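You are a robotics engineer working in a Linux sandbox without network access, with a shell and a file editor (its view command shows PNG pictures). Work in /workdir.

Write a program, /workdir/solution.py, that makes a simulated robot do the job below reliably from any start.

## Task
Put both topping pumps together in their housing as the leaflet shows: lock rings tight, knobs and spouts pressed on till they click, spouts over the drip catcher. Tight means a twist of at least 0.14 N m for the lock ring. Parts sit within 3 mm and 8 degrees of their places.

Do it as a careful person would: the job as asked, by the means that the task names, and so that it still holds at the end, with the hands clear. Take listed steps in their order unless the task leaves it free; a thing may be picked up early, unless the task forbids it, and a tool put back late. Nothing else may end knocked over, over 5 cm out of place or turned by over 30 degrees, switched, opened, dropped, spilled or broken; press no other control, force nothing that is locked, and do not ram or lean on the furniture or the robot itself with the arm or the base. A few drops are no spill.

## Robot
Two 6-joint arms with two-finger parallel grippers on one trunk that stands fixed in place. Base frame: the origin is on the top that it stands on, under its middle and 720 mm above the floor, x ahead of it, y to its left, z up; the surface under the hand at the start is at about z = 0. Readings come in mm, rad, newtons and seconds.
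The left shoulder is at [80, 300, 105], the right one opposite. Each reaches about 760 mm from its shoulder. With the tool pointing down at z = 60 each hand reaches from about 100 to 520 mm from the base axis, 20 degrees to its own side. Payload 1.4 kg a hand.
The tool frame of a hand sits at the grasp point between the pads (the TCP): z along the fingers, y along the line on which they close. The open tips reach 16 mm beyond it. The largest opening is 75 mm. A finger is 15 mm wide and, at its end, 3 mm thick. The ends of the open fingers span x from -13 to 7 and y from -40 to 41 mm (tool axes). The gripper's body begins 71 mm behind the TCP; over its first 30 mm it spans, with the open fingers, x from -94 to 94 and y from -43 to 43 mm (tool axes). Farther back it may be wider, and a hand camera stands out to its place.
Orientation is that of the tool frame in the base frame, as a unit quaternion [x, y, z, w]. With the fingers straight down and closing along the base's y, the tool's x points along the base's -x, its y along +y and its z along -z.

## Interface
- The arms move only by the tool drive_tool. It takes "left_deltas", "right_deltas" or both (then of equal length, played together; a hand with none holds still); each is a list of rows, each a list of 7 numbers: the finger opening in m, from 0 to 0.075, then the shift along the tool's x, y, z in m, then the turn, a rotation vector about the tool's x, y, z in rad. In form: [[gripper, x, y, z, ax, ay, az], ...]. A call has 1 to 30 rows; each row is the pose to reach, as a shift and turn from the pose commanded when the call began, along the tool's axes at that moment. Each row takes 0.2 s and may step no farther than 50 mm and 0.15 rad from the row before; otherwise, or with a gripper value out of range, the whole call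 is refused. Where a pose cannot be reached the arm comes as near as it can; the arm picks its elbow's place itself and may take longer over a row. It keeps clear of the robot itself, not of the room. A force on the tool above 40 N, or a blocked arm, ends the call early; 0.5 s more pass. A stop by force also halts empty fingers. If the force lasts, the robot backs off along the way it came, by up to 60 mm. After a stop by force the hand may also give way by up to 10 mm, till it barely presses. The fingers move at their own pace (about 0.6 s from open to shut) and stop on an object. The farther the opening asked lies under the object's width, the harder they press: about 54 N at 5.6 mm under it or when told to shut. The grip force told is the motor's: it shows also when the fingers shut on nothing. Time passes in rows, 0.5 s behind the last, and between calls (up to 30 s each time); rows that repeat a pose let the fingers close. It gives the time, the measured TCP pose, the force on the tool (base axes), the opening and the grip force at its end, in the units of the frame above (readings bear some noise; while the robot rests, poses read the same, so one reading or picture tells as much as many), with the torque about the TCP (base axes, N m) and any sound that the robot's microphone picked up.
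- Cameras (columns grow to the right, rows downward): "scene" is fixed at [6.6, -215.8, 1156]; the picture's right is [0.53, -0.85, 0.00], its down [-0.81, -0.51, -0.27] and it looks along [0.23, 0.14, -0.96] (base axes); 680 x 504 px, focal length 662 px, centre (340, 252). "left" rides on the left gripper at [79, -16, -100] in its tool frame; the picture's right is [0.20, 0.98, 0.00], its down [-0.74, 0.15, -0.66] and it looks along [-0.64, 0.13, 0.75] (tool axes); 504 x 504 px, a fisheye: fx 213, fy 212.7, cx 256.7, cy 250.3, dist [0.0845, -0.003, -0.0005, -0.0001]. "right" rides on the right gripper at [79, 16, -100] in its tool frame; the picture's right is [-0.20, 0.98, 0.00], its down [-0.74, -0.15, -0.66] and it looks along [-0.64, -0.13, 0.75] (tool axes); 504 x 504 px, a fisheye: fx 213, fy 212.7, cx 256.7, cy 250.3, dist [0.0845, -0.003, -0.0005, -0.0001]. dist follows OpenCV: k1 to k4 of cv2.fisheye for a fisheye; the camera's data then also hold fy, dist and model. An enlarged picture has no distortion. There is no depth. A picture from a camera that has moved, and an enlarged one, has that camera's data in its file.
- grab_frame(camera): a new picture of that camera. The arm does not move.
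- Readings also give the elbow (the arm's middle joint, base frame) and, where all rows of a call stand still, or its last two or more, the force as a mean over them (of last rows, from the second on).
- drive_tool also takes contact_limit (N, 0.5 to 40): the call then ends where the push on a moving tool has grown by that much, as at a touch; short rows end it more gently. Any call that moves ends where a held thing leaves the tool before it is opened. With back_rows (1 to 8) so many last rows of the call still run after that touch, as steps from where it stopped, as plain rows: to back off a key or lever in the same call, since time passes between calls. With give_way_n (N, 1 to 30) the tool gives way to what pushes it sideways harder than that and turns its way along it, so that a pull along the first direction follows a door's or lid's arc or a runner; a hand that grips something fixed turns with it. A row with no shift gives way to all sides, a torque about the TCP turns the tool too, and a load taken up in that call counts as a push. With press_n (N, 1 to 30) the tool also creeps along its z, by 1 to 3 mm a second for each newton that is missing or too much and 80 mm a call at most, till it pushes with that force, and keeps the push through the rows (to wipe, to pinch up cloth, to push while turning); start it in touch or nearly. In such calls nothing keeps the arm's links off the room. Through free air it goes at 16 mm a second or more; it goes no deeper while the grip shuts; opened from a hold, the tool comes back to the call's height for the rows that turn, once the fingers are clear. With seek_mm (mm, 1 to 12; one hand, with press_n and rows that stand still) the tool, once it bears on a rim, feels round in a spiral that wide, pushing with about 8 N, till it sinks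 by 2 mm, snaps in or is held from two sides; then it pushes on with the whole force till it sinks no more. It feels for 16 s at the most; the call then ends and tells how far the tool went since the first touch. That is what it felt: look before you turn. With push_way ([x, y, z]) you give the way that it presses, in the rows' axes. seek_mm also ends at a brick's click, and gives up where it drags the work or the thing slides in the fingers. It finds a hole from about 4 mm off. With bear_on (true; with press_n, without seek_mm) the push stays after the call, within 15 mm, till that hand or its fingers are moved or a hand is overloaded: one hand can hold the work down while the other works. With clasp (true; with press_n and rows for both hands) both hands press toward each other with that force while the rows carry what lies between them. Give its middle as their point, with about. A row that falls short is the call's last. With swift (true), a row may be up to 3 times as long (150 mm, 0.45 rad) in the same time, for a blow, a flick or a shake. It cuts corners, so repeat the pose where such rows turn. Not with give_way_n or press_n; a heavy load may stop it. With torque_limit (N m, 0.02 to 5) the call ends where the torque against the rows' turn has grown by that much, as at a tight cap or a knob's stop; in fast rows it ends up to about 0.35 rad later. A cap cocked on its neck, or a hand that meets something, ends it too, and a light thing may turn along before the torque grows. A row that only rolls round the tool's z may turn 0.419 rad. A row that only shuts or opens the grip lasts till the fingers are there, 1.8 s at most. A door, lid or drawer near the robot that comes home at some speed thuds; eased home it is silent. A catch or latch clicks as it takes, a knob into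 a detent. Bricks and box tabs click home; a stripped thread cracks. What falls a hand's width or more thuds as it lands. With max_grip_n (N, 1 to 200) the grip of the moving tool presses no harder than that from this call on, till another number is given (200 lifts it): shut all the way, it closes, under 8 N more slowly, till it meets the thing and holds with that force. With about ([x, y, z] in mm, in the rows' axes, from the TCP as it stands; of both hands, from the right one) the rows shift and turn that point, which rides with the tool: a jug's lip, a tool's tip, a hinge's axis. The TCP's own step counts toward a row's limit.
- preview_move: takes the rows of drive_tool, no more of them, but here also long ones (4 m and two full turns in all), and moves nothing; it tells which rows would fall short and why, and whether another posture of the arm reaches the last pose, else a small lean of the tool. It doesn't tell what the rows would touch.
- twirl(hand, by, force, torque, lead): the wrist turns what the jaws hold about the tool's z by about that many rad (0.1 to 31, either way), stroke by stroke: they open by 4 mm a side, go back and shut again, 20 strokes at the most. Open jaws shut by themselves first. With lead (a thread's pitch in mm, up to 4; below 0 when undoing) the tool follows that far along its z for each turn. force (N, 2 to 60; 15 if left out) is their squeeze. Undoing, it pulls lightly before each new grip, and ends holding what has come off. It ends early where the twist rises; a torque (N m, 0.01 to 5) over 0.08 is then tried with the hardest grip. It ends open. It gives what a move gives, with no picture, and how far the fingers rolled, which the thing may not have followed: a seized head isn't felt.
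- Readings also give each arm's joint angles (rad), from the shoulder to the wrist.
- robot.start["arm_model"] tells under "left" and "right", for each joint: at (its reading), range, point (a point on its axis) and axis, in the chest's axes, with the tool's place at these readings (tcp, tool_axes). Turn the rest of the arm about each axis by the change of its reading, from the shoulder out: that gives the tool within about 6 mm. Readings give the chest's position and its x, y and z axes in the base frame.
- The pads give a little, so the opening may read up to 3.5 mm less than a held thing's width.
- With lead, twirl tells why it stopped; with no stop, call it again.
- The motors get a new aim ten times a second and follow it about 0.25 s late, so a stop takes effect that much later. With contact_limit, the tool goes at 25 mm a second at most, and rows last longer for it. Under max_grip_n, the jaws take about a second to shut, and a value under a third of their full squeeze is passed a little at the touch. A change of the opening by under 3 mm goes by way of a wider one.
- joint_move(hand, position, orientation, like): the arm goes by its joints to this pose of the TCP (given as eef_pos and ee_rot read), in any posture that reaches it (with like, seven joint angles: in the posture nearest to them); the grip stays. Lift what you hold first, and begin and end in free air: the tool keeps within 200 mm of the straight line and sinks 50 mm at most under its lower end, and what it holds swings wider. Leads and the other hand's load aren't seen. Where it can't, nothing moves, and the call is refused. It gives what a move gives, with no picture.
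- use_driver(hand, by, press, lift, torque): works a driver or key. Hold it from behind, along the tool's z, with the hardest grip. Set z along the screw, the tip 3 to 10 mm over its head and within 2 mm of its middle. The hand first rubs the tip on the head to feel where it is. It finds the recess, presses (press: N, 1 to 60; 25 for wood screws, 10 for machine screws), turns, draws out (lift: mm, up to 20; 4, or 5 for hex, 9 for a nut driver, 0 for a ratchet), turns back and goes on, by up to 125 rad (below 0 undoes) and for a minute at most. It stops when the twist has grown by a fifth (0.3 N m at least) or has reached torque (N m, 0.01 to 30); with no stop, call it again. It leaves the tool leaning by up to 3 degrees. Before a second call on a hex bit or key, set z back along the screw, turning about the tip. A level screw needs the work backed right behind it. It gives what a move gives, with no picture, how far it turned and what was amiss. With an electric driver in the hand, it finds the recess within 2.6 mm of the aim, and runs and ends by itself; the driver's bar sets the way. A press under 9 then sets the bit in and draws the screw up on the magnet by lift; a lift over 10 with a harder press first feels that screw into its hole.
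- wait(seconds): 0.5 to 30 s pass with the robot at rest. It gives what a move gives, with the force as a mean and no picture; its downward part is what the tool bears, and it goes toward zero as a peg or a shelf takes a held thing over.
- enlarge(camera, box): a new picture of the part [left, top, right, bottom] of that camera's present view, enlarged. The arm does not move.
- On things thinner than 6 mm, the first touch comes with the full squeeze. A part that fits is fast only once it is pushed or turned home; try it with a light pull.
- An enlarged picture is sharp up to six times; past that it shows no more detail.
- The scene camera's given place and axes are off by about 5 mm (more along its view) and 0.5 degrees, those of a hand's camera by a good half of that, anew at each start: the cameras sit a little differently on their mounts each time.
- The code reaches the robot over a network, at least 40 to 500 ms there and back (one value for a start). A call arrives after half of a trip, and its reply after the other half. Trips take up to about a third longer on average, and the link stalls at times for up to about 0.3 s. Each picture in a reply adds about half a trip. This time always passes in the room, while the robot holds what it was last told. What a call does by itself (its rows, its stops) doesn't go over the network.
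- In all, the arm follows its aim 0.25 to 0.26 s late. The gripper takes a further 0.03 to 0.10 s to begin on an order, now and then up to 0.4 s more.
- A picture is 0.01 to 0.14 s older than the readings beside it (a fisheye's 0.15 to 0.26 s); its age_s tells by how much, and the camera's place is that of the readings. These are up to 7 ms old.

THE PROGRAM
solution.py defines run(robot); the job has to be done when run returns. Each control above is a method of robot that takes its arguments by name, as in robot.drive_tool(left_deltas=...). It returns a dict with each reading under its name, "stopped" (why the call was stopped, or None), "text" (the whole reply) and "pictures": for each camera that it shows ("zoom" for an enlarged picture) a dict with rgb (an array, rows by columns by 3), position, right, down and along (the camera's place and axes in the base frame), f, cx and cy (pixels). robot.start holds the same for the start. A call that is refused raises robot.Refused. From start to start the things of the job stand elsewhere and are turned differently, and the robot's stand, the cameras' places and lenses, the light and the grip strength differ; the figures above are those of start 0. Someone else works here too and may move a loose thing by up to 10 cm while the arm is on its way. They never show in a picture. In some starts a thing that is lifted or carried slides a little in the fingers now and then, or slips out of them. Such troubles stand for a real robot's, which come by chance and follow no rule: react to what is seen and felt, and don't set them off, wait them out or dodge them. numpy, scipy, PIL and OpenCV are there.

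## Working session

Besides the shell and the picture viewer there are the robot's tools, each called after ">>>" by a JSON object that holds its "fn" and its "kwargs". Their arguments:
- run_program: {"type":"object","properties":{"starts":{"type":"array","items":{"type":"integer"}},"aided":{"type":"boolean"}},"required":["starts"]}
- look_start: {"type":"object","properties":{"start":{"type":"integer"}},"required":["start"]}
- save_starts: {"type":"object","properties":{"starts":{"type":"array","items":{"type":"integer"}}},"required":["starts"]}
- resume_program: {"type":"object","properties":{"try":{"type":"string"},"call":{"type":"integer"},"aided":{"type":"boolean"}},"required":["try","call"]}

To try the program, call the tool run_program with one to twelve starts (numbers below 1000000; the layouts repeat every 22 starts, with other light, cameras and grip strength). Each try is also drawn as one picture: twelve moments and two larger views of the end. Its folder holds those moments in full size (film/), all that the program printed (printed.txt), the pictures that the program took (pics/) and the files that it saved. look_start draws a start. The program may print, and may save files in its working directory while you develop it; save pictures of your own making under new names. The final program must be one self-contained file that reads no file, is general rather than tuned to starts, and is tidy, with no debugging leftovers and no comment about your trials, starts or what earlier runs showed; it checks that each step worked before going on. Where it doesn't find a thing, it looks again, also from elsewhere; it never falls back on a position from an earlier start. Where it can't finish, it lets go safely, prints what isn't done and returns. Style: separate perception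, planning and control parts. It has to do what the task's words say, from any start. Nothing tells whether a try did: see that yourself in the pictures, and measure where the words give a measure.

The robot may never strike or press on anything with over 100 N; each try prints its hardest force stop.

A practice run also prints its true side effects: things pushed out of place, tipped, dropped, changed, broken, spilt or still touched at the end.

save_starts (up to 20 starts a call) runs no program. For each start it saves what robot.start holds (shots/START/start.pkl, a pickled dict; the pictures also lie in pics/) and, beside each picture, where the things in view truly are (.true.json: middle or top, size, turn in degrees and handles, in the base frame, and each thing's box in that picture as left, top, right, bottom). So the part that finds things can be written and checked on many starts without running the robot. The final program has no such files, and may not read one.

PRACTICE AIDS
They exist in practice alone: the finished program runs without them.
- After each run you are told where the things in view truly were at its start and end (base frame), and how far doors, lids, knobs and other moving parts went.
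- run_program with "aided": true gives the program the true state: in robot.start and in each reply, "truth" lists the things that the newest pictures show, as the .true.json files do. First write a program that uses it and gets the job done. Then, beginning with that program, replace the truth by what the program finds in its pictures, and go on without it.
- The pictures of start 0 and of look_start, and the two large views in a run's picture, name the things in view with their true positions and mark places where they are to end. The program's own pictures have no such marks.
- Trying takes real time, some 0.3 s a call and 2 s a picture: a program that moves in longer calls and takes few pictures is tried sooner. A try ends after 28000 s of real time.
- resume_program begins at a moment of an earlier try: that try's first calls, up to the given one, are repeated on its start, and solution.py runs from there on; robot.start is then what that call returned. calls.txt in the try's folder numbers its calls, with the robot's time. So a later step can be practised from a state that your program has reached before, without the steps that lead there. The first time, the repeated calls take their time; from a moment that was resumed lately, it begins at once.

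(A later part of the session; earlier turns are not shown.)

```bash
cd /workdir; cat src/4_task.py
```

```text
# ======================================================================================================
# TASK
# ======================================================================================================

ASIDE = [-1.5, 0.0, 1.0, 1.45, 0.0, 0.0]
SURVEY = [[-0.07, -0.01, 1.77, 1.16, -0.61, 1.78], [-1.15, -0.2, 1.86, 1.09, -0.43, 1.75],
          [-1.64, -0.44, 2.12, 1.41, -0.74, 1.26], [-1.6, -0.41, 1.96, 1.47, -0.25, 1.79],
          [0.75, -0.43, 1.84, 1.46, 0.02, 1.52], [0.36, 0.4, 1.13, 1.32, 0.33, -1.24],
          [0.82, -0.19, 1.81, 1.36, 0.46, -1.55], [-0.2, 0.09, 1.71, 1.18, 0.52, -1.74],
          [-1.03, -0.46, 1.92, 1.47, 0.22, -1.47]]


class Handler:
    """Looking, taking and letting go."""

    def __init__(self, robot):
        self.rig = Rig(robot)
        self.world = World({hand: self.rig.mount(hand) for hand in HANDS})
        self.random = np.random.default_rng(1)

    @property
    def held(self):
        return next((thing for thing in self.world.things if thing.hand), None)

    def load(self, hand):
        return self.held if self.held and self.held.hand == hand else None

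    def tool(self, hand):
        return self.world.cameras[hand].links(self.rig.joints(hand))[-1]

    def joints_for(self, hand, tools):
        joints = self.world.cameras[hand].solve(tools)
        if (joint_room(hand, joints) < -0.02).any():
            raise Setback("the place is out of reach")
        return joints

    # ---- Moving

    def travel(self, hand, goal):
        """Goes to a posture round all that is in the way. Tells whether there was a way."""
        start, load = self.rig.joints(hand), self.load(hand)
        if abs(goal - start).max() < 0.02:
            return True
        space = Space(self.world, hand, [self.rig.joints(OTHER[hand])])
        opening = load.width if load else self.rig.opening[hand]
        path = space.path(start, goal, opening, load, self.random)
        if path is not None:
            path = divided(path, 12)[1:]
            speeds = np.interp(space.clearance(path, opening, load), [15, space.FAR], [100, 200 if load else 240])
            self.rig.move({hand: path}, speeds, HANDLING[load.kind].weight if load else 0.0)
        return path is not None

    def travel_to(self, hand, tool):
        goal, other = self.joints_for(hand, tool), OTHER[hand]
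        if not (self.travel(hand, goal) or self.travel(other, mirrored(other, ASIDE)) and self.travel(hand, goal)):
            raise Setback("there is no clear way")

    def reach(self, hand, *tools, speed=80, free=True):
        """Goes through tool poses in straight lines."""
        line, load = [self.tool(hand)], self.load(hand)
        for tool in tools:
            line += list(nudged(line[-1], np.outer(np.arange(1, 9) / 8, step_between(line[-1], tool))))
        weight = HANDLING[load.kind].weight if load else 0.0
        self.rig.move({hand: self.joints_for(hand, np.array(line[1:]))}, speed, weight, free)

    def back_off(self, hand):
        """Leaves along the fingers, or lifts a held part, as far as the arm can."""
        tool, ways = self.tool(hand), np.linspace(0, STAND_OFF, 9)
        tools = shift(z=ways) @ tool if self.load(hand) else tool @ shift(z=-ways)
        joints = self.world.cameras[hand].solve(tools)
        joints = joints[:1 + np.cumprod(joint_room(hand, joints[1:]) > 0).sum()]
        gaps = Space(self.world, hand).clearance(joints, self.rig.width(hand), self.load(hand))
        gaps = gaps[np.cumprod(gaps > min(0, gaps[0]) - 2) > 0]
        if farthest := np.argmax(gaps.clip(None, 12) + 0.1 * np.arange(len(gaps))):
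            self.reach(hand, tools[farthest])

    # ---- Looking

    def view(self, camera, box=None):
        picture = self.rig.picture(camera, box)
        if camera == "scene":
            return self.world.add_view(camera, picture)
        opening = None if self.rig.opening[camera] < 15 else self.rig.width(camera)
        return self.world.add_view(camera, picture, self.rig.joints(camera), opening)

    def close_up(self, camera, point):
        """A list with an enlarged view of a point, if the camera has it in sight."""
        if camera == "scene":
            pose = camera_pose(self.rig.robot.start["pictures"][camera])
        else:
            pose = self.tool(camera) @ self.world.cameras[camera].mount
        box = self.rig.box_around(camera, carry(inv(pose), point[None])[0], 270)
        return [self.view(camera, box)] if box else []

    def look(self, hand, point=None):
        """Takes the hand's view and, of a point, those of the other cameras too, and updates the world."""
        self.world.remember(keep=5)
        views = [] if point is None else self.close_up("scene", point) + self.close_up(OTHER[hand], point)
        views.append(self.view(hand))
        self.world.adjust()
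        if part := self.held:
            tool = self.tool(part.hand)
            part.pose = tool @ part.in_hand
            self.world.follow(part, views, gripped(tool, part.in_hand))
            part.in_hand = inv(tool) @ part.pose
        if self.world.revise(views):
            self.world.adjust()
        return views

    def scan(self):
        """The scene camera's view of the table, in enlarged tiles."""
        picture = self.rig.robot.start["pictures"]["scene"]
        table = np.mgrid[-40:621:60, -800:641:60, 0:101:100].reshape(3, -1).T
        pixels = pixels_of(picture, carry(inv(camera_pose(picture)), table))
        size = np.array(picture["rgb"].shape[1::-1])
        corners = [size * (x, y) for x in (0, 0.32, 0.64) for y in (0, 0.32, 0.64)]
        return [self.view("scene", np.r_[corner, corner + 0.36 * size].astype(int).tolist()) for corner in corners
                if (abs(pixels - corner - 0.18 * size) < 0.16 * size).all(1).any()]

    def survey(self):
        """Finds the things and calibrates the arms, from postures above everything on the table."""
        world, rig = self.world, self.rig
        rig.move({hand: [np.r_[rig.joints(hand)[0], 0.1, 1.1, 1.45, 0, rig.joints(hand)[5]], mirrored(hand, ASIDE)]
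                  for hand in HANDS}, 200)
        world.discover(self.scan())
        world.adjust()
        for posture in SURVEY:
            rig.move({hand: [mirrored(hand, posture)] for hand in HANDS}, 220)
            for hand in HANDS:
                self.view(hand)
            world.adjust()
            world.discover(world.views, [kind for kind, shape in SHAPES.items() if shape.flat])
        for _ in range(2):
            for view in world.views:
                world.register(view)
            world.adjust(4)
            for thing in [thing for thing in world.things if not thing.shape.flat]:
                world.forget(thing)
            world.discover(world.views)
            world.adjust(4)

    def inspect(self, point):
        """Looks at a point with a free hand, from a new side."""
        for hand in sorted(HANDS, key=lambda hand: norm(point - SHOULDER[hand])):
            if self.load(hand):
                continue
            space = Space(self.world, hand, [self.rig.joints(OTHER[hand])])
            joints, cameras = space.viewpoints(point, (190, 330), self.random)
            before = [unit(view.pose[:3, 3] - point) for view in self.world.views if view.covers(point)]
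            sameness = np.max([unit(cameras - point) @ way for way in before + [-UP]], axis=0)
            for goal in joints[np.argsort(sameness - 5 * space.sight(cameras, point).clip(-0.3, 0.15))[:3]]:
                if self.travel(hand, goal):
                    return self.look(hand, point)
        return []

    def search(self, kind, near=None):
        """Looks for a missing thing: near a point first, then all over the table. Tells whether it was found."""
        grid = np.mgrid[80:541:230, -690:571:210, 10:11].reshape(3, -1).T
        points = [] if near is None else [near] + list(near + self.random.normal(0, [40, 40, 0], (2, 3)))
        known = len(self.world.all(kind))
        for point in points + [None] + list(self.random.permutation(grid)) + [None]:
            views = self.scan() if point is None else self.inspect(point)
            if views:
                self.world.discover(views)
            if len(self.world.all(kind)) > known:
                return True
        return False

    def post_watcher(self, hand, tools, point):
        """Sets the other hand where it sees a point and leaves room for this one's tool poses."""
        other = OTHER[hand]
        postures = [self.rig.joints(hand), *self.joints_for(hand, np.array(tools))]
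        choices = plan_watch(self.world, other, self.rig.joints(other), postures, point, self.random)
        any(self.travel(other, goal) for goal in [*choices, mirrored(other, ASIDE)])

    # ---- Taking and letting go

    def take(self, move):
        part, hand, planned, width = move.part, move.hand, move.take, move.grasp["width"]
        self.rig.opening[hand] = opening = Space(self.world, hand).roomiest_opening(planned, width)
        self.travel_to(hand, planned @ shift(z=-STAND_OFF))
        if all(support_for(part, self.look(hand, point)) < 0.4 for point in (None, part.middle)):
            part.failed_grasps.append(move.grasp["pose"])
            if support_for(part, self.inspect(part.middle)) < 0.4:
                self.world.forget(part)
                self.search(part.kind, part.middle)
            raise Setback(f"the {part.kind} wasn't seen where it had been")
        for _ in range(3):
            if not close_to(move.take, planned, 7, 0.15):
                raise Setback(f"the {part.kind} doesn't lie as planned")
            self.reach(hand, move.take @ shift(z=0.8 * (inv(move.take) @ self.tool(hand))[Z, 3]), move.take, free=False)
            if not close_to(self.tool(hand), move.take, 6, 0.1):
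                self.back_off(hand)
                self.world.loosen(part)
                self.look(hand, part.middle)
                break
            self.look(hand)
            if close_to(self.tool(hand), move.take, 2, 0.05):
                break
        self.world.remember()
        part.failed_grasps.append(move.grasp["pose"])
        if not close_to(self.tool(hand), move.take, 5, 0.1):
            raise Setback(f"the fingers didn't get round the {part.kind}")
        part.width = self.rig.grip(hand, HANDLING[part.kind].squeeze)
        if not max(0.4, width - 5) < part.width < width + 5.5:
            self.rig.open(hand, opening)
            raise Setback(f"the fingers missed the {part.kind}")
        part.failed_grasps.pop()
        self.world.loosen(part)
        part.hand, part.in_hand, part.fitted = hand, inv(move.grasp["pose"]), False
        self.reach(hand, shift(z=LIFT) @ self.tool(hand))

    def let_go(self, part):
        hand = part.hand
        self.world.remember()
        self.rig.relax(hand)
        part.pose, part.hand = self.tool(hand) @ part.in_hand, None
        self.rig.open(hand, Space(self.world, hand).roomiest_opening(self.tool(hand), part.width + 1))
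        self.world.loosen(part)
        self.back_off(hand)

    def align(self, move, height):
        """Brings the held part, by sight, right over its place."""
        part, hand = move.part, move.hand
        for _ in range(4):
            self.look(hand, move.place.mouth)
            if not close_to(inv(part.in_hand), move.grasp["pose"], 6, 0.15):
                raise Setback(f"the {part.kind} slid in the fingers")
            wanted = shift(z=height) @ move.give
            if close_to(part.pose, wanted @ part.in_hand, 3.5, 0.05):
                return
            if not close_to(self.tool(hand), wanted, 25, 0.3):
                raise Setback("the place has moved")
            self.reach(hand, wanted)

    def insert(self, move, height, depth):
        """Lowers the held part between two heights over its place; where it catches, it tries a little aside."""
        for aside in (0, 0, 2, -1 + 2j, -1 - 2j):
            self.align(move, height)
            over, goal = shift(aside.real, aside.imag, [height, depth]) @ move.give
            gate = shift(z=max(0, height - depth - 20)) @ goal
            self.reach(move.hand, over, gate, speed=25, free=False)
            if self.tool(move.hand)[Z, 3] < gate[Z, 3] + 4.5 and gate[Z, 3] > goal[Z, 3]:
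                self.reach(move.hand, goal, speed=50, free=False)
            if self.tool(move.hand)[Z, 3] < goal[Z, 3] + 4.5:
                return
            self.reach(move.hand, over)
        move.part.failed_grasps.append(inv(move.part.in_hand))
        raise Setback("it didn't go in")

    def set_down(self, move):
        self.travel_to(move.hand, shift(z=move.place.rise) @ move.give)
        self.insert(move, move.place.rise, -1.5)
        self.let_go(move.part)
        self.look(move.hand, move.part.middle)


@dataclass
class Step:
    """One step of the leaflet."""
    kind: str
    base: str            # the kind of thing that the part goes into or onto
    seat: tuple          # its place there; x is mirrored for the left pump
    stops: tuple         # heights above that place at which it is lined up
    drop: float = 0.0    # the height at which it is let go
    sides: tuple = (-1, 1)
    clicks: bool = False


STEPS = [
    Step("jar", "housing", (51.7, 33, 12), (80,)),
    Step("body", "jar", (0, 16, 14), (98, 18)),
    Step("ball", "body", (0, 0, 2), (122,), drop=112),
    Step("spring", "body", (0, 0, 8), (116,), drop=80),
    Step("plunger", "body", (0, 0, 78), (45,)),
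    Step("ring", "body", (0, 0, 108), (63, 14)),
    Step("brown knob", "plunger", (0, 0, 74), (18,), sides=(-1,), clicks=True),
    Step("red knob", "plunger", (0, 0, 74), (18,), sides=(1,), clicks=True),
    Step("spout", "body", (0, -54.3, 91.4), (19,), clicks=True),
    Step("catcher", "housing", (0, -67.5, 6.2), (14,), sides=(0,)),
]
THREAD = 4 * PI   # a ring turns this far till it is tight
TWIST = 0.22      # N m


class Assembly(Handler):
    """The leaflet's steps."""
    PATIENCE = 12   # setbacks for each part

    def __init__(self, robot):
        super().__init__(robot)
        self.fitted = {}     # (kind, side) -> the part
        self.tight = set()   # the sides whose rings are tight

    def open_sides(self, step):
        return [side for side in step.sides if (step.kind, side) not in self.fitted]

    def place(self, step, side):
        base = self.fitted.get((step.base, side)) or self.world.all(step.base)[0]
        x, y, z = step.seat
        return Place(shift(side * x, y, z + step.drop), step.stops[0] - step.drop, base)

    def assemble(self):
        self.survey()
        for kind in self.world.missing():
            self.search(kind)
        for step in STEPS:
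            while self.open_sides(step):
                self.persist(step.kind, self.make_move, step)
            for side in step.sides if step.kind == "ring" else ():
                self.persist("ring", self.tighten, side)

    def persist(self, kind, action, subject):
        """Repeats an action, with ever less berth, until it tells that it is through."""
        spent, upset = 0, False
        while spent < self.PATIENCE:
            try:
                if upset:
                    self.recover()
                if action(subject, daring=min(spent // 2, 3)):
                    return
                spent, upset = spent + 0.5, False
            except Setback as setback:
                print(f"{kind}: {setback}")
                spent, upset = spent + 1, True
        raise Setback(f"too many setbacks with the {kind}")

    def make_move(self, step, daring):
        """Brings one part of a step to its place, or nearer to it. Tells whether it is there."""
        for kind in (step.base, step.kind):
            if not [thing for thing in self.world.all(kind) if kind == step.base or not thing.fitted]:
                if not self.search(kind):
                    raise Setback(f"the {kind} wasn't found")
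        parts = [self.held] if self.held else [part for part in self.world.all(step.kind) if not part.fitted]
        places = {self.place(step, side): side for side in self.open_sides(step)}
        move = plan_move(self.world, parts, list(places), self.random, daring)
        if not move:
            self.inspect(parts[self.random.integers(len(parts))].middle)
            raise Setback("no grasp was found")
        tools = [move.take] * (not self.held) + [move.give, shift(z=move.place.rise) @ move.give]
        self.post_watcher(move.hand, tools, move.place.mouth)
        if not self.held:
            self.take(move)
        if move.place not in places:
            self.set_down(move)
            return False
        self.put_in(step, move, places[move.place])
        return True

    def put_in(self, step, move, side):
        part, hand = move.part, move.hand
        self.travel_to(hand, shift(z=move.place.rise) @ move.give)
        stops = [stop - step.drop for stop in step.stops]
        if step.kind == "ring":
            self.insert(replace(move, place=Place(shift(z=66), base=self.fitted["plunger", side])), 26, -19)
            stops.pop(0)
        self.rig.sounds.clear()
        for height, depth in zip(stops, stops[1:] + [0 if step.drop or step.clicks else -1.5]):
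            self.insert(move, height, depth)
        if step.clicks:
            self.press_home(move)
        self.let_go(part)
        self.check_seat(step, move)
        self.fitted[step.kind, side] = part

    def press_home(self, move):
        """Presses the held part down, ever harder, till it clicks."""
        hand = move.hand
        for force in (4, 7, 10, 14, 18, 23, 28, 0):
            if self.rig.heard("snap", "click"):
                return
            goal = shift(z=self.tool(hand)[Z, 3] - move.give[Z, 3]) @ move.give
            self.rig.push(hand, self.joints_for(hand, goal), force)
        move.part.failed_grasps.append(inv(move.part.in_hand))
        raise Setback("it didn't click")

    def tighten(self, side, daring):
        """Screws a ring on, stroke by stroke, till a fresh grip can't turn it any more."""
        ring = self.fitted["ring", side]
        if not (stroke := plan_stroke(self.world, ring, daring)):
            raise Setback("there is no room to turn it")
        hand, arc, entry = stroke
        self.post_watcher(hand, ring.pose @ arc[::4], ring.middle)
        self.rig.opening[hand] = opening_for(RING_WIDTH)
        self.travel_to(hand, ring.pose @ arc[entry] @ shift(z=-STAND_OFF))
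        self.look(hand)
        self.reach(hand, ring.pose @ arc[entry])
        joints, tight = self.joints_for(hand, ring.pose @ arc), False
        for _ in range(20):
            turned, resisted = self.stroke(hand, joints, 10 + 2 * max(0, ring.screwed - 1.1 * THREAD))
            ring.screwed += turned
            if resisted and turned < 0.5:
                if tight := ring.screwed > 0.7 * THREAD:
                    break
                ring.screwed = max(0, ring.screwed - self.stroke(hand, joints[::-1], 14)[0])
        self.swing(hand, joints, entry)
        self.back_off(hand)
        if not tight:
            raise Setback("it didn't get tight")
        self.world.loosen(ring, self.fitted["body", side].pose @ shift(z=102), SEATED)
        self.tight.add(side)
        return True

    def progress(self, hand, joints):
        """Which of these postures the hand has."""
        return norm(joints - self.rig.joints(hand), axis=1).argmin()

    def swing(self, hand, joints, goal):
        """Takes the open hand along an arc of postures to one of them."""
        now = self.progress(hand, joints)
        self.rig.move({hand: joints[np.linspace(now, goal, abs(now - goal) + 1).round().astype(int)]}, 240)

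    def stroke(self, hand, joints, squeeze):
        """Turns a ring along an arc of postures. Gives how far it went, and whether the twist stopped it."""
        self.swing(hand, joints, 0)
        stopped = "the fingers missed it"
        if abs(self.rig.grip(hand, squeeze) - RING_WIDTH) < 6:
            stopped = self.rig.follow({hand: joints + joint_give(hand, joints, -3 * UP)}, 150, rest=1, torque_limit=TWIST)
        self.rig.relax(hand)
        self.rig.open(hand, opening_for(RING_WIDTH))
        if stopped and "torque" not in stopped:
            raise Setback(stopped)
        return self.progress(hand, joints) * ARC_STEP, bool(stopped)

    def check_seat(self, step, move):
        """Looks whether the part sits where it should."""
        part, world = move.part, self.world
        for thing in world.things:
            if thing.fitted:
                world.loosen(thing, spread=SEATED)
        world.loosen(world.all("housing")[0])
        seat = shift(z=-step.drop) @ move.place.pose
        world.loosen(part, seat, SEATED)
        part.fitted = True
        self.look(move.hand, seat[:3, 3] + part.shape.marks[0, Z] * UP)

    def recover(self):
        """Gets clear after a setback, and looks for a part that has slipped."""
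        part = self.held
        if part and self.rig.width(part.hand) < 0.4 * part.width:
            hand, part.hand = part.hand, None
            self.world.forget(part)
            self.rig.open(hand, FULL_OPENING)
            self.search(part.kind, self.tool(hand)[:3, 3] * [1, 1, 0.1])
        for hand in HANDS:
            if Space(self.world, hand).clearance(self.rig.joints(hand)[None], self.rig.width(hand))[0] < 8:
                self.back_off(hand)

    def finish(self):
        """Sets down what is held and takes both hands away."""
        if self.held and (move := plan_set_down(self.world, self.held, self.random)):
            self.set_down(move)
        for hand in HANDS * 2:
            self.travel(hand, mirrored(hand, ASIDE))


def run(robot):
    job = Assembly(robot)
    try:
        job.assemble()
    except Setback as setback:
        print(f"Stopped: {setback}.")
    job.finish()
    left = [f"{step.kind} ({len(job.open_sides(step))})" for step in STEPS if job.open_sides(step)]
    print("Not done: " + ", ".join(left) if left else "Both pumps are put together.")
```

```bash
cd /workdir; cat src/2_planning.py
```

```text
# ======================================================================================================
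# PLANNING
# ======================================================================================================

# The arm as balls (x, y, z, radius). Those far from the fingertips are swollen, as their place is less sure.
FINGER = np.array([(x, y, z, r) for z, y, r, xs in [
    (14, 1.5, 2.5, (-4.5, 4.5)), (6, 2, 3, (-12, -4, 4.5)), (-3, 2.7, 4, (-19, -8, 4)), (-13, 4, 6, (-27, -12, 3)),
    (-25, 6, 8.5, (-36, -17, 1)), (-38, 9, 12, (-49, -25, -1)), (-54, 12, 16, (-60, -32, -4)), (-58, 12, 16, (-85,))]
    for x in xs])
PALM = np.array([(x, y, -78, 19) for x in (-82, -56, -31, -6) for y in (-31, 0, 31)] + [(-82, 0, -98, 23)]
                + [(-44, 0, z, 36) for z in (-110, -140, -170)])
CAMERA = np.array([(86, 17, -108, 26), (55, 13, -113, 18), (28, 10, -116, 18), (2, 7, -119, 18)])
LIMBS = {3: np.array([(-45, 0, 74, 39), (-80, 0, 74, 41), (-45, 0, 30, 42), (0, 0, 0, 46)]),
         2: np.array([(-60, 0, z, 42) for z in (200, 160, 120, 80)] + [(-55, 0, 25, 58), (0, 0, 0, 60)]),
         1: np.array([(0, 0, z, 44) for z in (205, 160, 115, 70)])}
LIMB_BALLS = sum(len(balls) for balls in LIMBS.values())
# The stand and the arms' feet, with the berth that the robot insists on.
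STAND = np.array([post(53, 0, 35), post(48, 35, 105), post(28, 105, 250, x=-12), post(44, 250, 700, x=-35)]
                 + [solid for y in (-300, 300) for solid in (block(14, 106, y - 113, y + 113, 0, 60, 40),
                                                             post(57, 0, 160, 65, y))])
POINTING_DOWN = turn(Y, PI)
STAND_OFF = 55.0   # the hand comes and leaves along its fingers for this far
LIFT = 45.0        # a part is lifted straight up by this much
BRUSH = 1.5        # the fingertips may brush what is under them
RING_WIDTH = 47.0
ARC_STEP = PI / 24


def opening_for(width):
    return np.minimum(width + 11, FULL_OPENING)


def moved_balls(pose, balls):
    centres = carry(pose, balls[..., :3])
    return np.concatenate([centres, np.broadcast_to(balls[..., 3:], centres.shape[:-1] + (1,))], -1)


def finger_balls(opening):
    finger = FINGER + np.multiply.outer(opening, [[0, 0.5, 0, 0]])
    return np.concatenate([finger, finger * [1, -1, 1, 1]], -2)


@cache
def outline_balls(kind):
    """Small balls on a thing's outline, to keep it clear while it is carried."""
    rims = SHAPES[kind].hull.reshape(-1, 2, 16, 3)[:, :, ::2]
    rims = np.concatenate([rims + (np.roll(rims, 1, 2) - rims) * t for t in np.arange(6) / 6], 2)
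    points = np.concatenate([rims[:, 0] + (rims[:, 1] - rims[:, 0]) * t for t in (0, 1, 0.5, 0.25, 0.75)]).reshape(-1, 3)
    kept = points[:1]
    for point in points:
        if norm(kept - point, axis=1).min() > 5 + SHAPES[kind].radius / 4:
            kept = np.vstack([kept, point])
    return np.c_[kept, np.full(len(kept), 2.0)]


def shortest_way(lengths, clear, checks):
    """The nodes on a short way from node 0 to node 1, or None. An edge is checked only when a best way uses it."""
    parents, queue = {}, [(0.0, 0.0, 0, 0)]
    while queue and checks and 1 not in parents:
        _, so_far, node, parent = heapq.heappop(queue)
        if node in parents:
            continue
        checks -= 1
        if node == 0 or clear(parent, node):
            parents[node] = parent
            for after in set(range(len(lengths))) - set(parents):
                way = so_far + lengths[node, after]
                heapq.heappush(queue, (way + 1.5 * lengths[after, 1] - 9 * (after == 1), way, after, node))
    if 1 not in parents:
        return None
    order = [1]
    while order[0]:
        order.insert(0, parents[order[0]])
    return order


class Space:
    """The room that one arm has: among the things, the robot's stand and the other arm."""
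    FAR = 40.0

    def __init__(self, world, hand, other_postures=(), without=(), daring=0.0):
        self.hand, self.model, self.daring = hand, world.cameras[hand], daring
        self.bodies = [(np.eye(4), STAND[i:j]) for i, j in ((0, 4), (4, 6), (6, 8))]
        self.bodies += [(inv(thing.pose), thing.shape.solids) for thing in world.things
                        if not thing.hand and thing not in without]
        for joints in other_postures:
            balls = Space(world, OTHER[hand]).balls(joints, FULL_OPENING)
            self.bodies.append((np.eye(4), np.array([post(r + 5, z - r - 5, z + r + 5, x, y) for x, y, z, r in balls
                                                     if not 2.5 < r < 16])))

    def balls(self, joints, opening, load=None):
        links = self.model.links(joints)
        groups = [finger_balls(opening), CAMERA * [1, MIRROR[self.hand], 1, 1], PALM]
        if load is not None:
            groups.insert(0, moved_balls(load.in_hand, outline_balls(load.kind)))
        return np.concatenate([moved_balls(links[-1], balls) for balls in groups]
                              + [moved_balls(links[i], balls) for i, balls in LIMBS.items()], -2)

    def gaps(self, balls):
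        """For each ball the gap to the nearest obstacle but the table, up to FAR."""
        flat = balls.reshape(-1, 4)
        gap = np.full(len(flat), self.FAR)
        for to_body, solids in self.bodies:
            low, high = (solids[:, :3] - solids[:, 3:6]).min(0), (solids[:, :3] + solids[:, 3:6]).max(0)
            points = to_body[:3, :3] @ flat[:, :3].T + to_body[:3, 3:]
            near = np.flatnonzero(np.maximum(low[:, None] - points, points - high[:, None]).max(0) < flat[:, 3] + gap)
            gap[near] = np.minimum(gap[near], solid_distance(points.T[near], solids) - flat[near, 3])
        return gap.reshape(balls.shape[:-1])

    def clearances(self, joints, opening, load=None):
        """For each row of joint angles the least gap at the fingertips and the load, and that of all the rest."""
        balls = self.balls(joints, opening, load)
        small = balls[:, :-2, 3] < 5
        balls[:, :-2, Z] += BRUSH * small
        gap = np.minimum(self.gaps(balls[:, :-2]), balls[:, :-2, Z] - balls[:, :-2, 3])
        hand, limbs = balls[:, :-LIMB_BALLS], balls[:, -8:]
        apart = np.sqrt(abs((hand[..., None, :3] ** 2).sum(-1) + (limbs[:, None, :, :3] ** 2).sum(-1)
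                            - 2 * hand[..., :3] @ np.swapaxes(limbs[..., :3], 1, 2)))
        from_itself = (apart - hand[..., 3:] - limbs[:, None, :, 3]).min((1, 2)) + 5
        return np.where(small, gap, self.FAR).min(1), np.minimum(np.where(small, self.FAR, gap).min(1), from_itself)

    def clearance(self, joints, opening, load=None):
        return np.minimum(*self.clearances(joints, opening, load))

    def roomiest_opening(self, tool, width):
        """The opening with which the fingers, on their way to a tool pose, keep farthest from everything."""
        openings = opening_for(width + np.arange(0, 17, 4))
        tools = tool @ shift(z=-np.arange(0, STAND_OFF, 12))
        balls = moved_balls(tools[:, None], finger_balls(openings))
        gaps = np.minimum(self.gaps(balls), balls[..., Z] - balls[..., 3] + 2)
        return float(openings[np.exp(-gaps / 2).sum((0, 2)).argmin()])

    def rate(self, stages, openings):
        """The cost of each candidate, inf where it fails. Each stage holds one tool pose for each candidate."""
        strain, solutions = np.zeros(len(openings)), []
        for tools in stages:
            alive = np.flatnonzero(np.isfinite(strain))
            joints = np.zeros((len(strain), 6))
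            joints[alive] = found = self.model.solve(tools[alive])
            room = np.nan_to_num(np.minimum(found[:, 2] - 0.45, 1.3 - abs(found[:, 4]))) / 2
            room = np.minimum(room, joint_room(self.hand, found))
            solutions.append(joints)
            room[abs(joints - solutions[0])[alive].max(1) > 1.2] = 0
            strain[alive] = np.maximum(strain[alive], np.where(room > 0.04, 3 * np.exp(-room.clip(0) / 0.08), np.inf))
        gaps = np.full((2, len(strain)), self.FAR)
        for joints in solutions:
            alive = np.flatnonzero(np.isfinite(strain) & (gaps.min(0) > -self.daring))
            if len(alive):
                gaps[:, alive] = np.minimum(gaps[:, alive], self.clearances(joints[alive], openings[alive]))
        crowding = 2 * np.exp(-gaps.clip(-10) / [[1.5], [5]]).sum(0)
        return np.where(gaps.min(0) > -self.daring, strain + crowding, np.inf)

    def access(self, poses, grasps, rise, stand_off):
        """For each grasp the cost of reaching a part at the best of some poses that look alike, and that pose."""
        tools = (poses @ grasps["pose"][:, None]).reshape(-1, 4, 4)
        tips = carry(tools, finger_balls(grasps["width"].repeat(len(poses)))[:, [0, 1, len(FINGER), len(FINGER) + 1], :3])
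        hopeful = (tools[:, Z, Z] < 0.2) & (tips[..., Z].min(1) > 2.5 - BRUSH)
        hopeful[hopeful] = joint_room(self.hand, solve_joints(self.hand, tools[hopeful])) > -0.08
        cost = np.full(len(tools), np.inf)
        tools, openings = tools[hopeful], opening_for(grasps["width"]).repeat(len(poses))[hopeful]
        stages = [tools, shift(z=rise) @ tools, tools @ shift(z=-stand_off), tools @ shift(z=-stand_off / 2),
                  shift(z=rise / 2) @ tools]
        low_camera = (1 - tools[:, Z, :3] @ (CAMERA[0, :3] * [1, 0, 1]) / 75).clip(0)
        cost[hopeful] = self.rate(stages, openings) + 0.8 * (PI - lean(tools)) ** 2 + 1.5 * low_camera
        cost = cost.reshape(len(grasps), len(poses))
        return cost.min(1), cost.argmin(1)

    def path(self, start, goal, opening, load, random):
        """Joint angles to pass from start to goal, by a wide berth if there is one; or None."""
        ends = np.array([start, goal])
        end_gaps, tools = self.clearance(ends, opening, load), self.model.links(ends)[-1]
        retreats = np.vstack([self.model.solve(shift(z=up) @ tools @ shift(z=-back))
                              for up, back in ((0, 40), (40, 0), (30, 30), (0, 90), (90, 0), (70, 70))])

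        def clear(i, j):
            reach = self.balls(np.linspace(nodes[i], nodes[j], 5), opening, load)
            length = norm(np.diff(reach, axis=0), axis=-1).sum(0).max()
            t = np.linspace(0, 1, int(length / 14) + 3)
            needed = np.full(len(t), berth)
            for node, way in ((i, t), (j, 1 - t)):
                if node < 2:
                    needed = np.minimum(needed, min(end_gaps[node] - 1.5, 0.8 * end_gaps[node]) + flare * length * way)
            return (self.clearance(nodes[i] + np.outer(t, nodes[j] - nodes[i]), opening, load) > needed).all()

        for count, spread, berth, flare in ((60, 0.25, 25, 0.25), (150, 0.5, 20, 0.15), (300, 0.9, 14, 0.04)):
            t = random.uniform(-0.3, 1.3, (count, 1)).clip(0, 1)
            vias = start + t * (goal - start) + random.normal(0, spread, (count, 6)) * random.random((count, 1))
            vias[:, 1] -= random.uniform(0, 2 * spread, count)
            vias = np.vstack([retreats, vias]).clip(*(JOINT_RANGE[self.hand] + [[0.06], [-0.06]]))
            vias = vias[self.at_ease(vias) & (abs(solve_joints(self.hand, tool_pose(self.hand, vias)) - vias).max(1) < 1e-3)]
            nodes = np.vstack([ends, vias[self.clearance(vias, opening, load) > berth]])
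            order = shortest_way(norm((nodes[:, None] - nodes) * [1.3, 1.3, 1.1, 1, 1, 1], axis=-1) + 0.15, clear, 2 * count)
            if order:
                return nodes[order]
        return None

    def at_ease(self, joints):
        return (joint_room(self.hand, joints) > 0.05) & (joints[:, 2] > 0.5) & (abs(joints[:, 4]) < 1.2)

    def viewpoints(self, point, distances, random, count=8000):
        """Joint angles from which the hand's camera sees a point past the fingers, and the camera's places."""
        ways = (turn(Z, random.uniform(-PI, PI, count)) @ turn(Y, PI - np.arccos(random.uniform(0.2, 1, count)))
                @ turn(Z, random.uniform(-PI, PI, count)))
        cameras = (shift(*point) @ ways @ shift(z=-random.uniform(*distances, count))
                   @ turn(Y, random.uniform(-0.5, 0.5, count)) @ turn(X, -random.uniform(0.3, 0.65, count)))
        cameras = cameras[self.at_ease(solve_joints(self.hand, cameras @ inv(self.model.mount)))][:400]
        joints = self.model.solve(cameras @ inv(self.model.mount))
        good = self.at_ease(joints)
        good[good] = self.clearance(joints[good], FULL_OPENING) > 28
        return joints[good], cameras[good, :3, 3]

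    def sight(self, cameras, point):
        """For each camera's place, how free its line of sight to the point is: the least gap, as an angle."""
        ways = np.arange(30, 400, 12)
        spots = point + unit(cameras - point)[:, None] * ways[:, None]
        return (self.gaps(np.concatenate([spots, 0 * spots[..., :1]], -1)) / ways.clip(0, 130)).min(1)


@dataclass
class Handling:
    """How a kind of part is gripped."""
    grips: list      # each: poses in the part (the fingers close along y and may tilt about it), width, cost
    backs: tuple     # how far the TCP may stay behind such a point
    squeeze: float   # N
    weight: float    # N


def round_about(point, count):
    return shift(*point) @ turn(Z, np.arange(count) * 2 * PI / count)


ACROSS = turn(Z, PI / 2)
KNOB = Handling([(shift(z=18), 36, 0)], (0, 4, 8, 11), 50, 0.2)
HANDLING = {
    "jar": Handling([(shift(0, y, 86) @ ACROSS, 58, abs(y) / 40) for y in (-30, 0, 30)]
                    + [(round_about((28, y, 88), 2) @ ACROSS, 2.2, 1.5 + abs(y) / 40) for y in (-25, 0, 25)]
                    + [(round_about((0, 54, 88), 2), 2.2, 2.5)], (0,), 35, 0.8),
    "body": Handling([(round_about((0, 0, 104), 16), 33.5, 0)]
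                     + [(round_about((0, y, 89), 2) @ ACROSS, 62, 1.5) for y in (-45, -14, 20)], (1, 6), 50, 2.0),
    "ball": Handling([(shift(z=8), 16, 0)], (9, 10.5, 12, 13.3), 20, 0.15),
    "spring": Handling([(shift(z=z), 23.5, (58 - z) / 30) for z in (58, 45)], (0, 7, 11), 20, 0.1),
    "plunger": Handling([(shift(z=z), 10, (70 - z) / 30) for z in (70, 55)], (0, 9, 11.5, 13.5), 35, 0.4),
    "ring": Handling([(shift(z=9), 46, 0)], (4, 7, 10, 13), 35, 0.2),
    "brown knob": KNOB,
    "red knob": KNOB,
    "spout": Handling([(round_about((0, 0, 18), 24), 17, 0), (round_about((0, 0, 34), 12), 12, 0.5)]
                      + [(shift(0, -18, 48.3) @ turn(Y, roll) @ round_about((0, 0, 0), 2) @ ACROSS, 12, 0.3 + abs(roll))
                         for roll in (0, 0.25, -0.25, 0.5, -0.5, 0.8, -0.8, 1.6, -1.6)], (2, 9, 11, 12.5), 54, 0.5),
    "catcher": Handling([(shift(x, y, 12) @ ACROSS, 39 - 2.5 * (abs(x) > 70), abs(x) / 70)
                         for x in (-72, -37, 0, 37, 72) for y in (-13, 0, 13)]
                        + [(shift(x, 0, 12), 52, abs(x) / 70) for x in (-78, -40, 0, 40, 78)]
                        + [(shift(x, y, 13), 2, 0.8 + abs(x) / 50) for x in (-80, -46, -9, 9, 46, 80) for y in (-25, 25)],
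                        (8, 11), 50, 1.0),
}
GRASP = np.dtype([("pose", float, (4, 4)), ("width", float), ("cost", float)])


@cache
def grasps_for(kind):
    """All tool poses, in the part's frame, at which only the pads meet it."""
    handling, found = HANDLING[kind], []
    tilts = np.radians([0, 10, 20, 30, 38, 45, 52, 60, 75, 90, 105, 120, 128, 135, 142, 150, 165, 180])
    tilts = np.zeros(1) if kind == "ball" else np.r_[tilts, -tilts[1:-1]]
    for frames, width, cost in handling.grips:
        balls = np.vstack([finger_balls(width + 9), PALM, CAMERA * [1, 0, 1, 1.2]])
        balls = np.vstack([balls - (0, 0, way, 0) for way in (0, 12, 25, 40)])
        for back in handling.backs:
            for tool in (frames.reshape(-1, 1, 4, 4) @ turn(Y, tilts) @ POINTING_DOWN @ shift(z=-back)).reshape(-1, 4, 4):
                if (solid_distance(carry(tool, balls[:, :3]), SHAPES[kind].solids) > balls[:, 3]).all():
                    found.append((tool, width, cost + (back / 13) ** 3))
    return np.array(found, GRASP)


@cache
def alike(kind):
    """The turns that leave a part looking the same."""
    shape = SHAPES[kind]
    turns = round_about((0, 0, 0), shape.symmetry or 24)
    tilts = {"ball": np.radians([0, -12, 12, -25, 25, -37, 37, -50]), "spring": np.array([0, PI])}.get(kind, np.zeros(1))
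    middle = shift(z=shape.middle[Z])
    return (turns[:, None] @ middle @ turn(Y, tilts) @ inv(middle)).reshape(-1, 4, 4)


@dataclass(eq=False)
class Place:
    """Where a part is let go: on the table, or on the thing that it is fitted to."""
    offset: np.ndarray
    rise: float = LIFT   # it comes straight down from this far above
    base: Thing = None
    cost: float = 0.0

    @property
    def pose(self):
        return self.base.pose @ self.offset if self.base else self.offset

    @property
    def mouth(self):
        """Where the part first meets what it goes onto."""
        return self.pose[:3, 3] + (self.base.shape.hull[:, Z].max() - self.offset[Z, 3] if self.base else LIFT) * UP


@dataclass
class Move:
    """One hand takes a part and lets go of it at a place."""
    part: Thing
    hand: str
    grasp: np.void
    start_turn: np.ndarray   # which of the poses that look alike is meant, where it lies
    place: Place
    end_turn: np.ndarray     # and at the place

    @property
    def take(self):
        return self.part.pose @ self.start_turn @ self.grasp["pose"]

    @property
    def give(self):
        return self.place.pose @ self.end_turn @ (inv(self.part.in_hand) if self.part.hand else self.grasp["pose"])


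class Route:
    """The ways to bring one part to one of its places, setting it down for a new grip where need be."""
    MOVE_COST = 4.0

    def __init__(self, world, part, places, daring):
        self.world, self.part, self.goals = world, part, len(places)
        self.spaces = [Space(world, hand, without=[part], daring=daring) for hand in HANDS]
        self.grasps = grasps_for(part.kind)
        if part.hand:
            self.grasps = np.append(self.grasps, np.array([(inv(part.in_hand), part.width, 0)], GRASP))
        self.places, self.costs, self.turns = [], [], []
        for place in [Place(part.pose), *places, *part.stopovers, *self.holders()]:
            self.add(place)
        if part.hand:
            self.costs[0][:], self.turns[0][:] = np.inf, 0
            self.costs[0][HANDS.index(part.hand), -1] = 0
        for pose in part.failed_grasps:
            apart = to_step(inv(pose) @ self.grasps["pose"]) / [8, 8, 8, 0.4, 0.4, 0.4]
            for costs in self.costs[bool(part.hand):]:
                costs += 2 * np.exp(-(apart ** 2).sum(1))

    def holders(self):
        """The free holders on the boards, in which a spout stands upright for a new grip."""
        for kind, side in (("left board", -1), ("right board", 1)) if self.part.kind == "spout" else ():
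            for board in self.world.all(kind):
                space = Space(self.world, "left", without=[self.part, board])
                for offset in round_about((side * 88, -48, 10), 8):
                    if space.gaps(moved_balls(board.pose @ offset, outline_balls("spout"))).min() > 6:
                        yield Place(offset, 20, board, 0.5 + (offset[X, X] < 0.9))

    def add(self, place, useful=None):
        costs, turns = np.full((2, len(self.grasps)), np.inf), np.zeros((2, len(self.grasps)), int)
        stand_off = STAND_OFF / (2 if 0 < len(self.places) <= self.goals else 1)
        for i, space in enumerate(self.spaces):
            some = slice(None) if useful is None else useful[i]
            costs[i, some], turns[i, some] = space.access(place.pose @ alike(self.part.kind), self.grasps[some],
                                                          place.rise, stand_off)
        self.places.append(place)
        self.costs.append(costs + place.cost + self.grasps["cost"] / 2)
        self.turns.append(turns)

    def add_set_downs(self, count, random, all_grasps):
        """Adds free spots on the table or a board; unless all_grasps, only for the grasps of the two ends."""
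        useful = None if all_grasps else np.isfinite(self.costs[:1 + self.goals]).any(0)
        shape, space = self.part.shape, self.spaces[0]
        centre = np.median([thing.middle[Y] for thing in self.world.things if thing.shape.flat])
        for _ in range(150 * count):
            up = shape.rests[random.integers(len(shape.rests)) * (random.random() < 0.7)]
            if up[Z] < self.part.pose[Z, Z] - 0.6 and up[Z] < shape.rests[0, Z]:
                continue
            spot = random.uniform([110, -150], [500, 150]) + [0, random.choice([0, 0, centre, self.part.middle[Y]])]
            pose = shift(*spot) @ turn(Z, random.uniform(-PI, PI)) @ levelling(up) @ shift(*-shape.middle)
            hull = carry(pose, shape.hull)
            foot = hull[hull[:, Z] < hull[:, Z].min() + 12]
            floor = self.world.floor(np.vstack([foot + (x, y, 0) for x in (-10, 10) for y in (-10, 10)]))
            pose = shift(z=floor[0] - hull[:, Z].min()) @ pose
            outline = moved_balls(pose, outline_balls(self.part.kind))
            outline[:, Z] = outline[:, Z].clip(floor[0] + 16)
            if np.ptp(floor) == 0 and floor[0] < 20 and abs(spot[Y] - centre) < 430 and space.gaps(outline).min() > 13:
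                self.add(Place(pose, cost=1.5 * (shape.symmetry == 0 and abs(up[Z]) < 0.5)), useful)
                count -= 1
            if not count:
                break

    def best(self):
        """For each goal the cost of the cheapest way there, and the places on that way."""
        costs = np.array(self.costs).reshape(len(self.costs), -1)
        edges = np.array([(row + costs).min(1) for row in costs]) + self.MOVE_COST
        edges[1:1 + self.goals] = np.inf
        total, ways = edges[0], [[i] for i in range(len(edges))]
        for _ in range(3):
            through = total[:, None] + edges
            ways = [ways[via] + [i] if through[via, i] < total[i] else ways[i] for i, via in enumerate(through.argmin(0))]
            total = np.minimum(total, through.min(0))
        return total[1:1 + self.goals], ways[1:1 + self.goals]

    def first_move(self, way):
        index, self.part.stopovers = way[0], tuple(self.places[i] for i in way[1:-1])
        hand, grasp = np.unravel_index(np.argmin(self.costs[0] + self.costs[index]), self.costs[0].shape)
        start, end = alike(self.part.kind)[[self.turns[0][hand, grasp], self.turns[index][hand, grasp]]]
        return Move(self.part, HANDS[hand], self.grasps[grasp], start, self.places[index], end)


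def plan_move(world, parts, places, random, daring):
    """The first move of the cheapest way to bring one of the parts to one of the places, or None."""
    routes = [Route(world, part, places, daring) for part in parts]
    for effort, good_enough in enumerate((12, 15, 17, 20, 24, 28, 34, 60)):
        for route in routes * (effort > 0):
            route.add_set_downs(10, random, all_grasps=effort > 3)
        totals, ways = zip(*[route.best() for route in routes])
        totals = np.array(totals)
        left_over = totals[::-1, ::-1].clip(0, 16) if totals.shape == (2, 2) else 0
        part, place = np.unravel_index(np.argmin(1.1 * totals + left_over), totals.shape)
        if totals[part, place] < good_enough:
            return routes[part].first_move(ways[part][place])
    return None


def plan_set_down(world, part, random):
    """A move that puts the held part down anywhere safe, or None."""
    route = Route(world, part, [], 2.0)
    route.add_set_downs(40, random, all_grasps=False)
    costs = [np.inf] + [(route.costs[0] + costs).min() for costs in route.costs[1:]]
    return route.first_move([np.argmin(costs)]) if np.isfinite(min(costs)) else None


def plan_stroke(world, ring, daring):
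    """A long, clear, clockwise turn of a ring: the hand, its poses about the ring, and at which one it can enter."""
    found, count = [], round(2 * PI / ARC_STEP)
    for hand in HANDS:
        space = Space(world, hand, without=[ring], daring=daring)
        for tilt in np.radians([0, 8, 16, 24, 32, -8, -16, -24]):
            grasps = turn(Z, -np.arange(count) * ARC_STEP) @ shift(z=9) @ turn(Y, tilt) @ POINTING_DOWN @ shift(z=-7)
            tools, openings = ring.pose @ grasps, np.full(count, opening_for(RING_WIDTH))
            clear = np.isfinite(space.rate([tools], openings))
            entry = space.rate([tools, tools @ shift(z=-STAND_OFF), tools @ shift(z=-STAND_OFF / 2)], openings)
            for first in np.flatnonzero(clear & ~np.roll(clear, 1)):
                arc = (first + np.arange(np.argmin(np.roll(clear, -first)))) % count
                worth = (len(arc) - 2) * np.cos(tilt) * (1 if np.isfinite(entry[arc].min()) else 0.3)
                found.append((worth, hand, grasps[arc], entry[arc].argmin()))
    return max(found, key=lambda stroke: stroke[0])[1:] if found else None


def plan_watch(world, hand, now, worker_postures, point, random):
    """Postures, the best first, in which the idle hand is out of the way and sees a point from the side.

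    The last of the worker's postures is the one that it has when it is watched."""
    space, worker = Space(world, hand, worker_postures), world.cameras[OTHER[hand]]
    joints, cameras = space.viewpoints(point, (200, 520), random)
    camera_now = space.model.links(now)[-1] @ space.model.mount
    aim = unit(carry(inv(camera_now), point[None]))[0]
    if aim[Y] < -0.2 and aim[Z] > 0.68 and space.clearance(now[None], FULL_OPENING)[0] > 25:
        joints, cameras = np.vstack([joints, now]), np.vstack([cameras, camera_now[:3, 3]])
    ways = unit(cameras - point)
    workers_way = unit((worker.links(worker_postures[-1])[-1] @ worker.mount)[:3, 3] - point)
    free = Space(world, hand, worker_postures[-1:]).sight(cameras, point)
    effort = norm(joints - now, axis=1)
    cost = (norm(cameras - point, axis=1) / 300 + 3 * (ways @ workers_way) ** 2 + 4 * (ways[:, Z] - 0.5) ** 2
            - 6 * free.clip(-0.4, 0.25) + 0.25 * effort + 0.8 * (effort > 0)
            - space.clearance(joints, FULL_OPENING) / 25)
    return joints[np.argsort(cost)[:4]]
```

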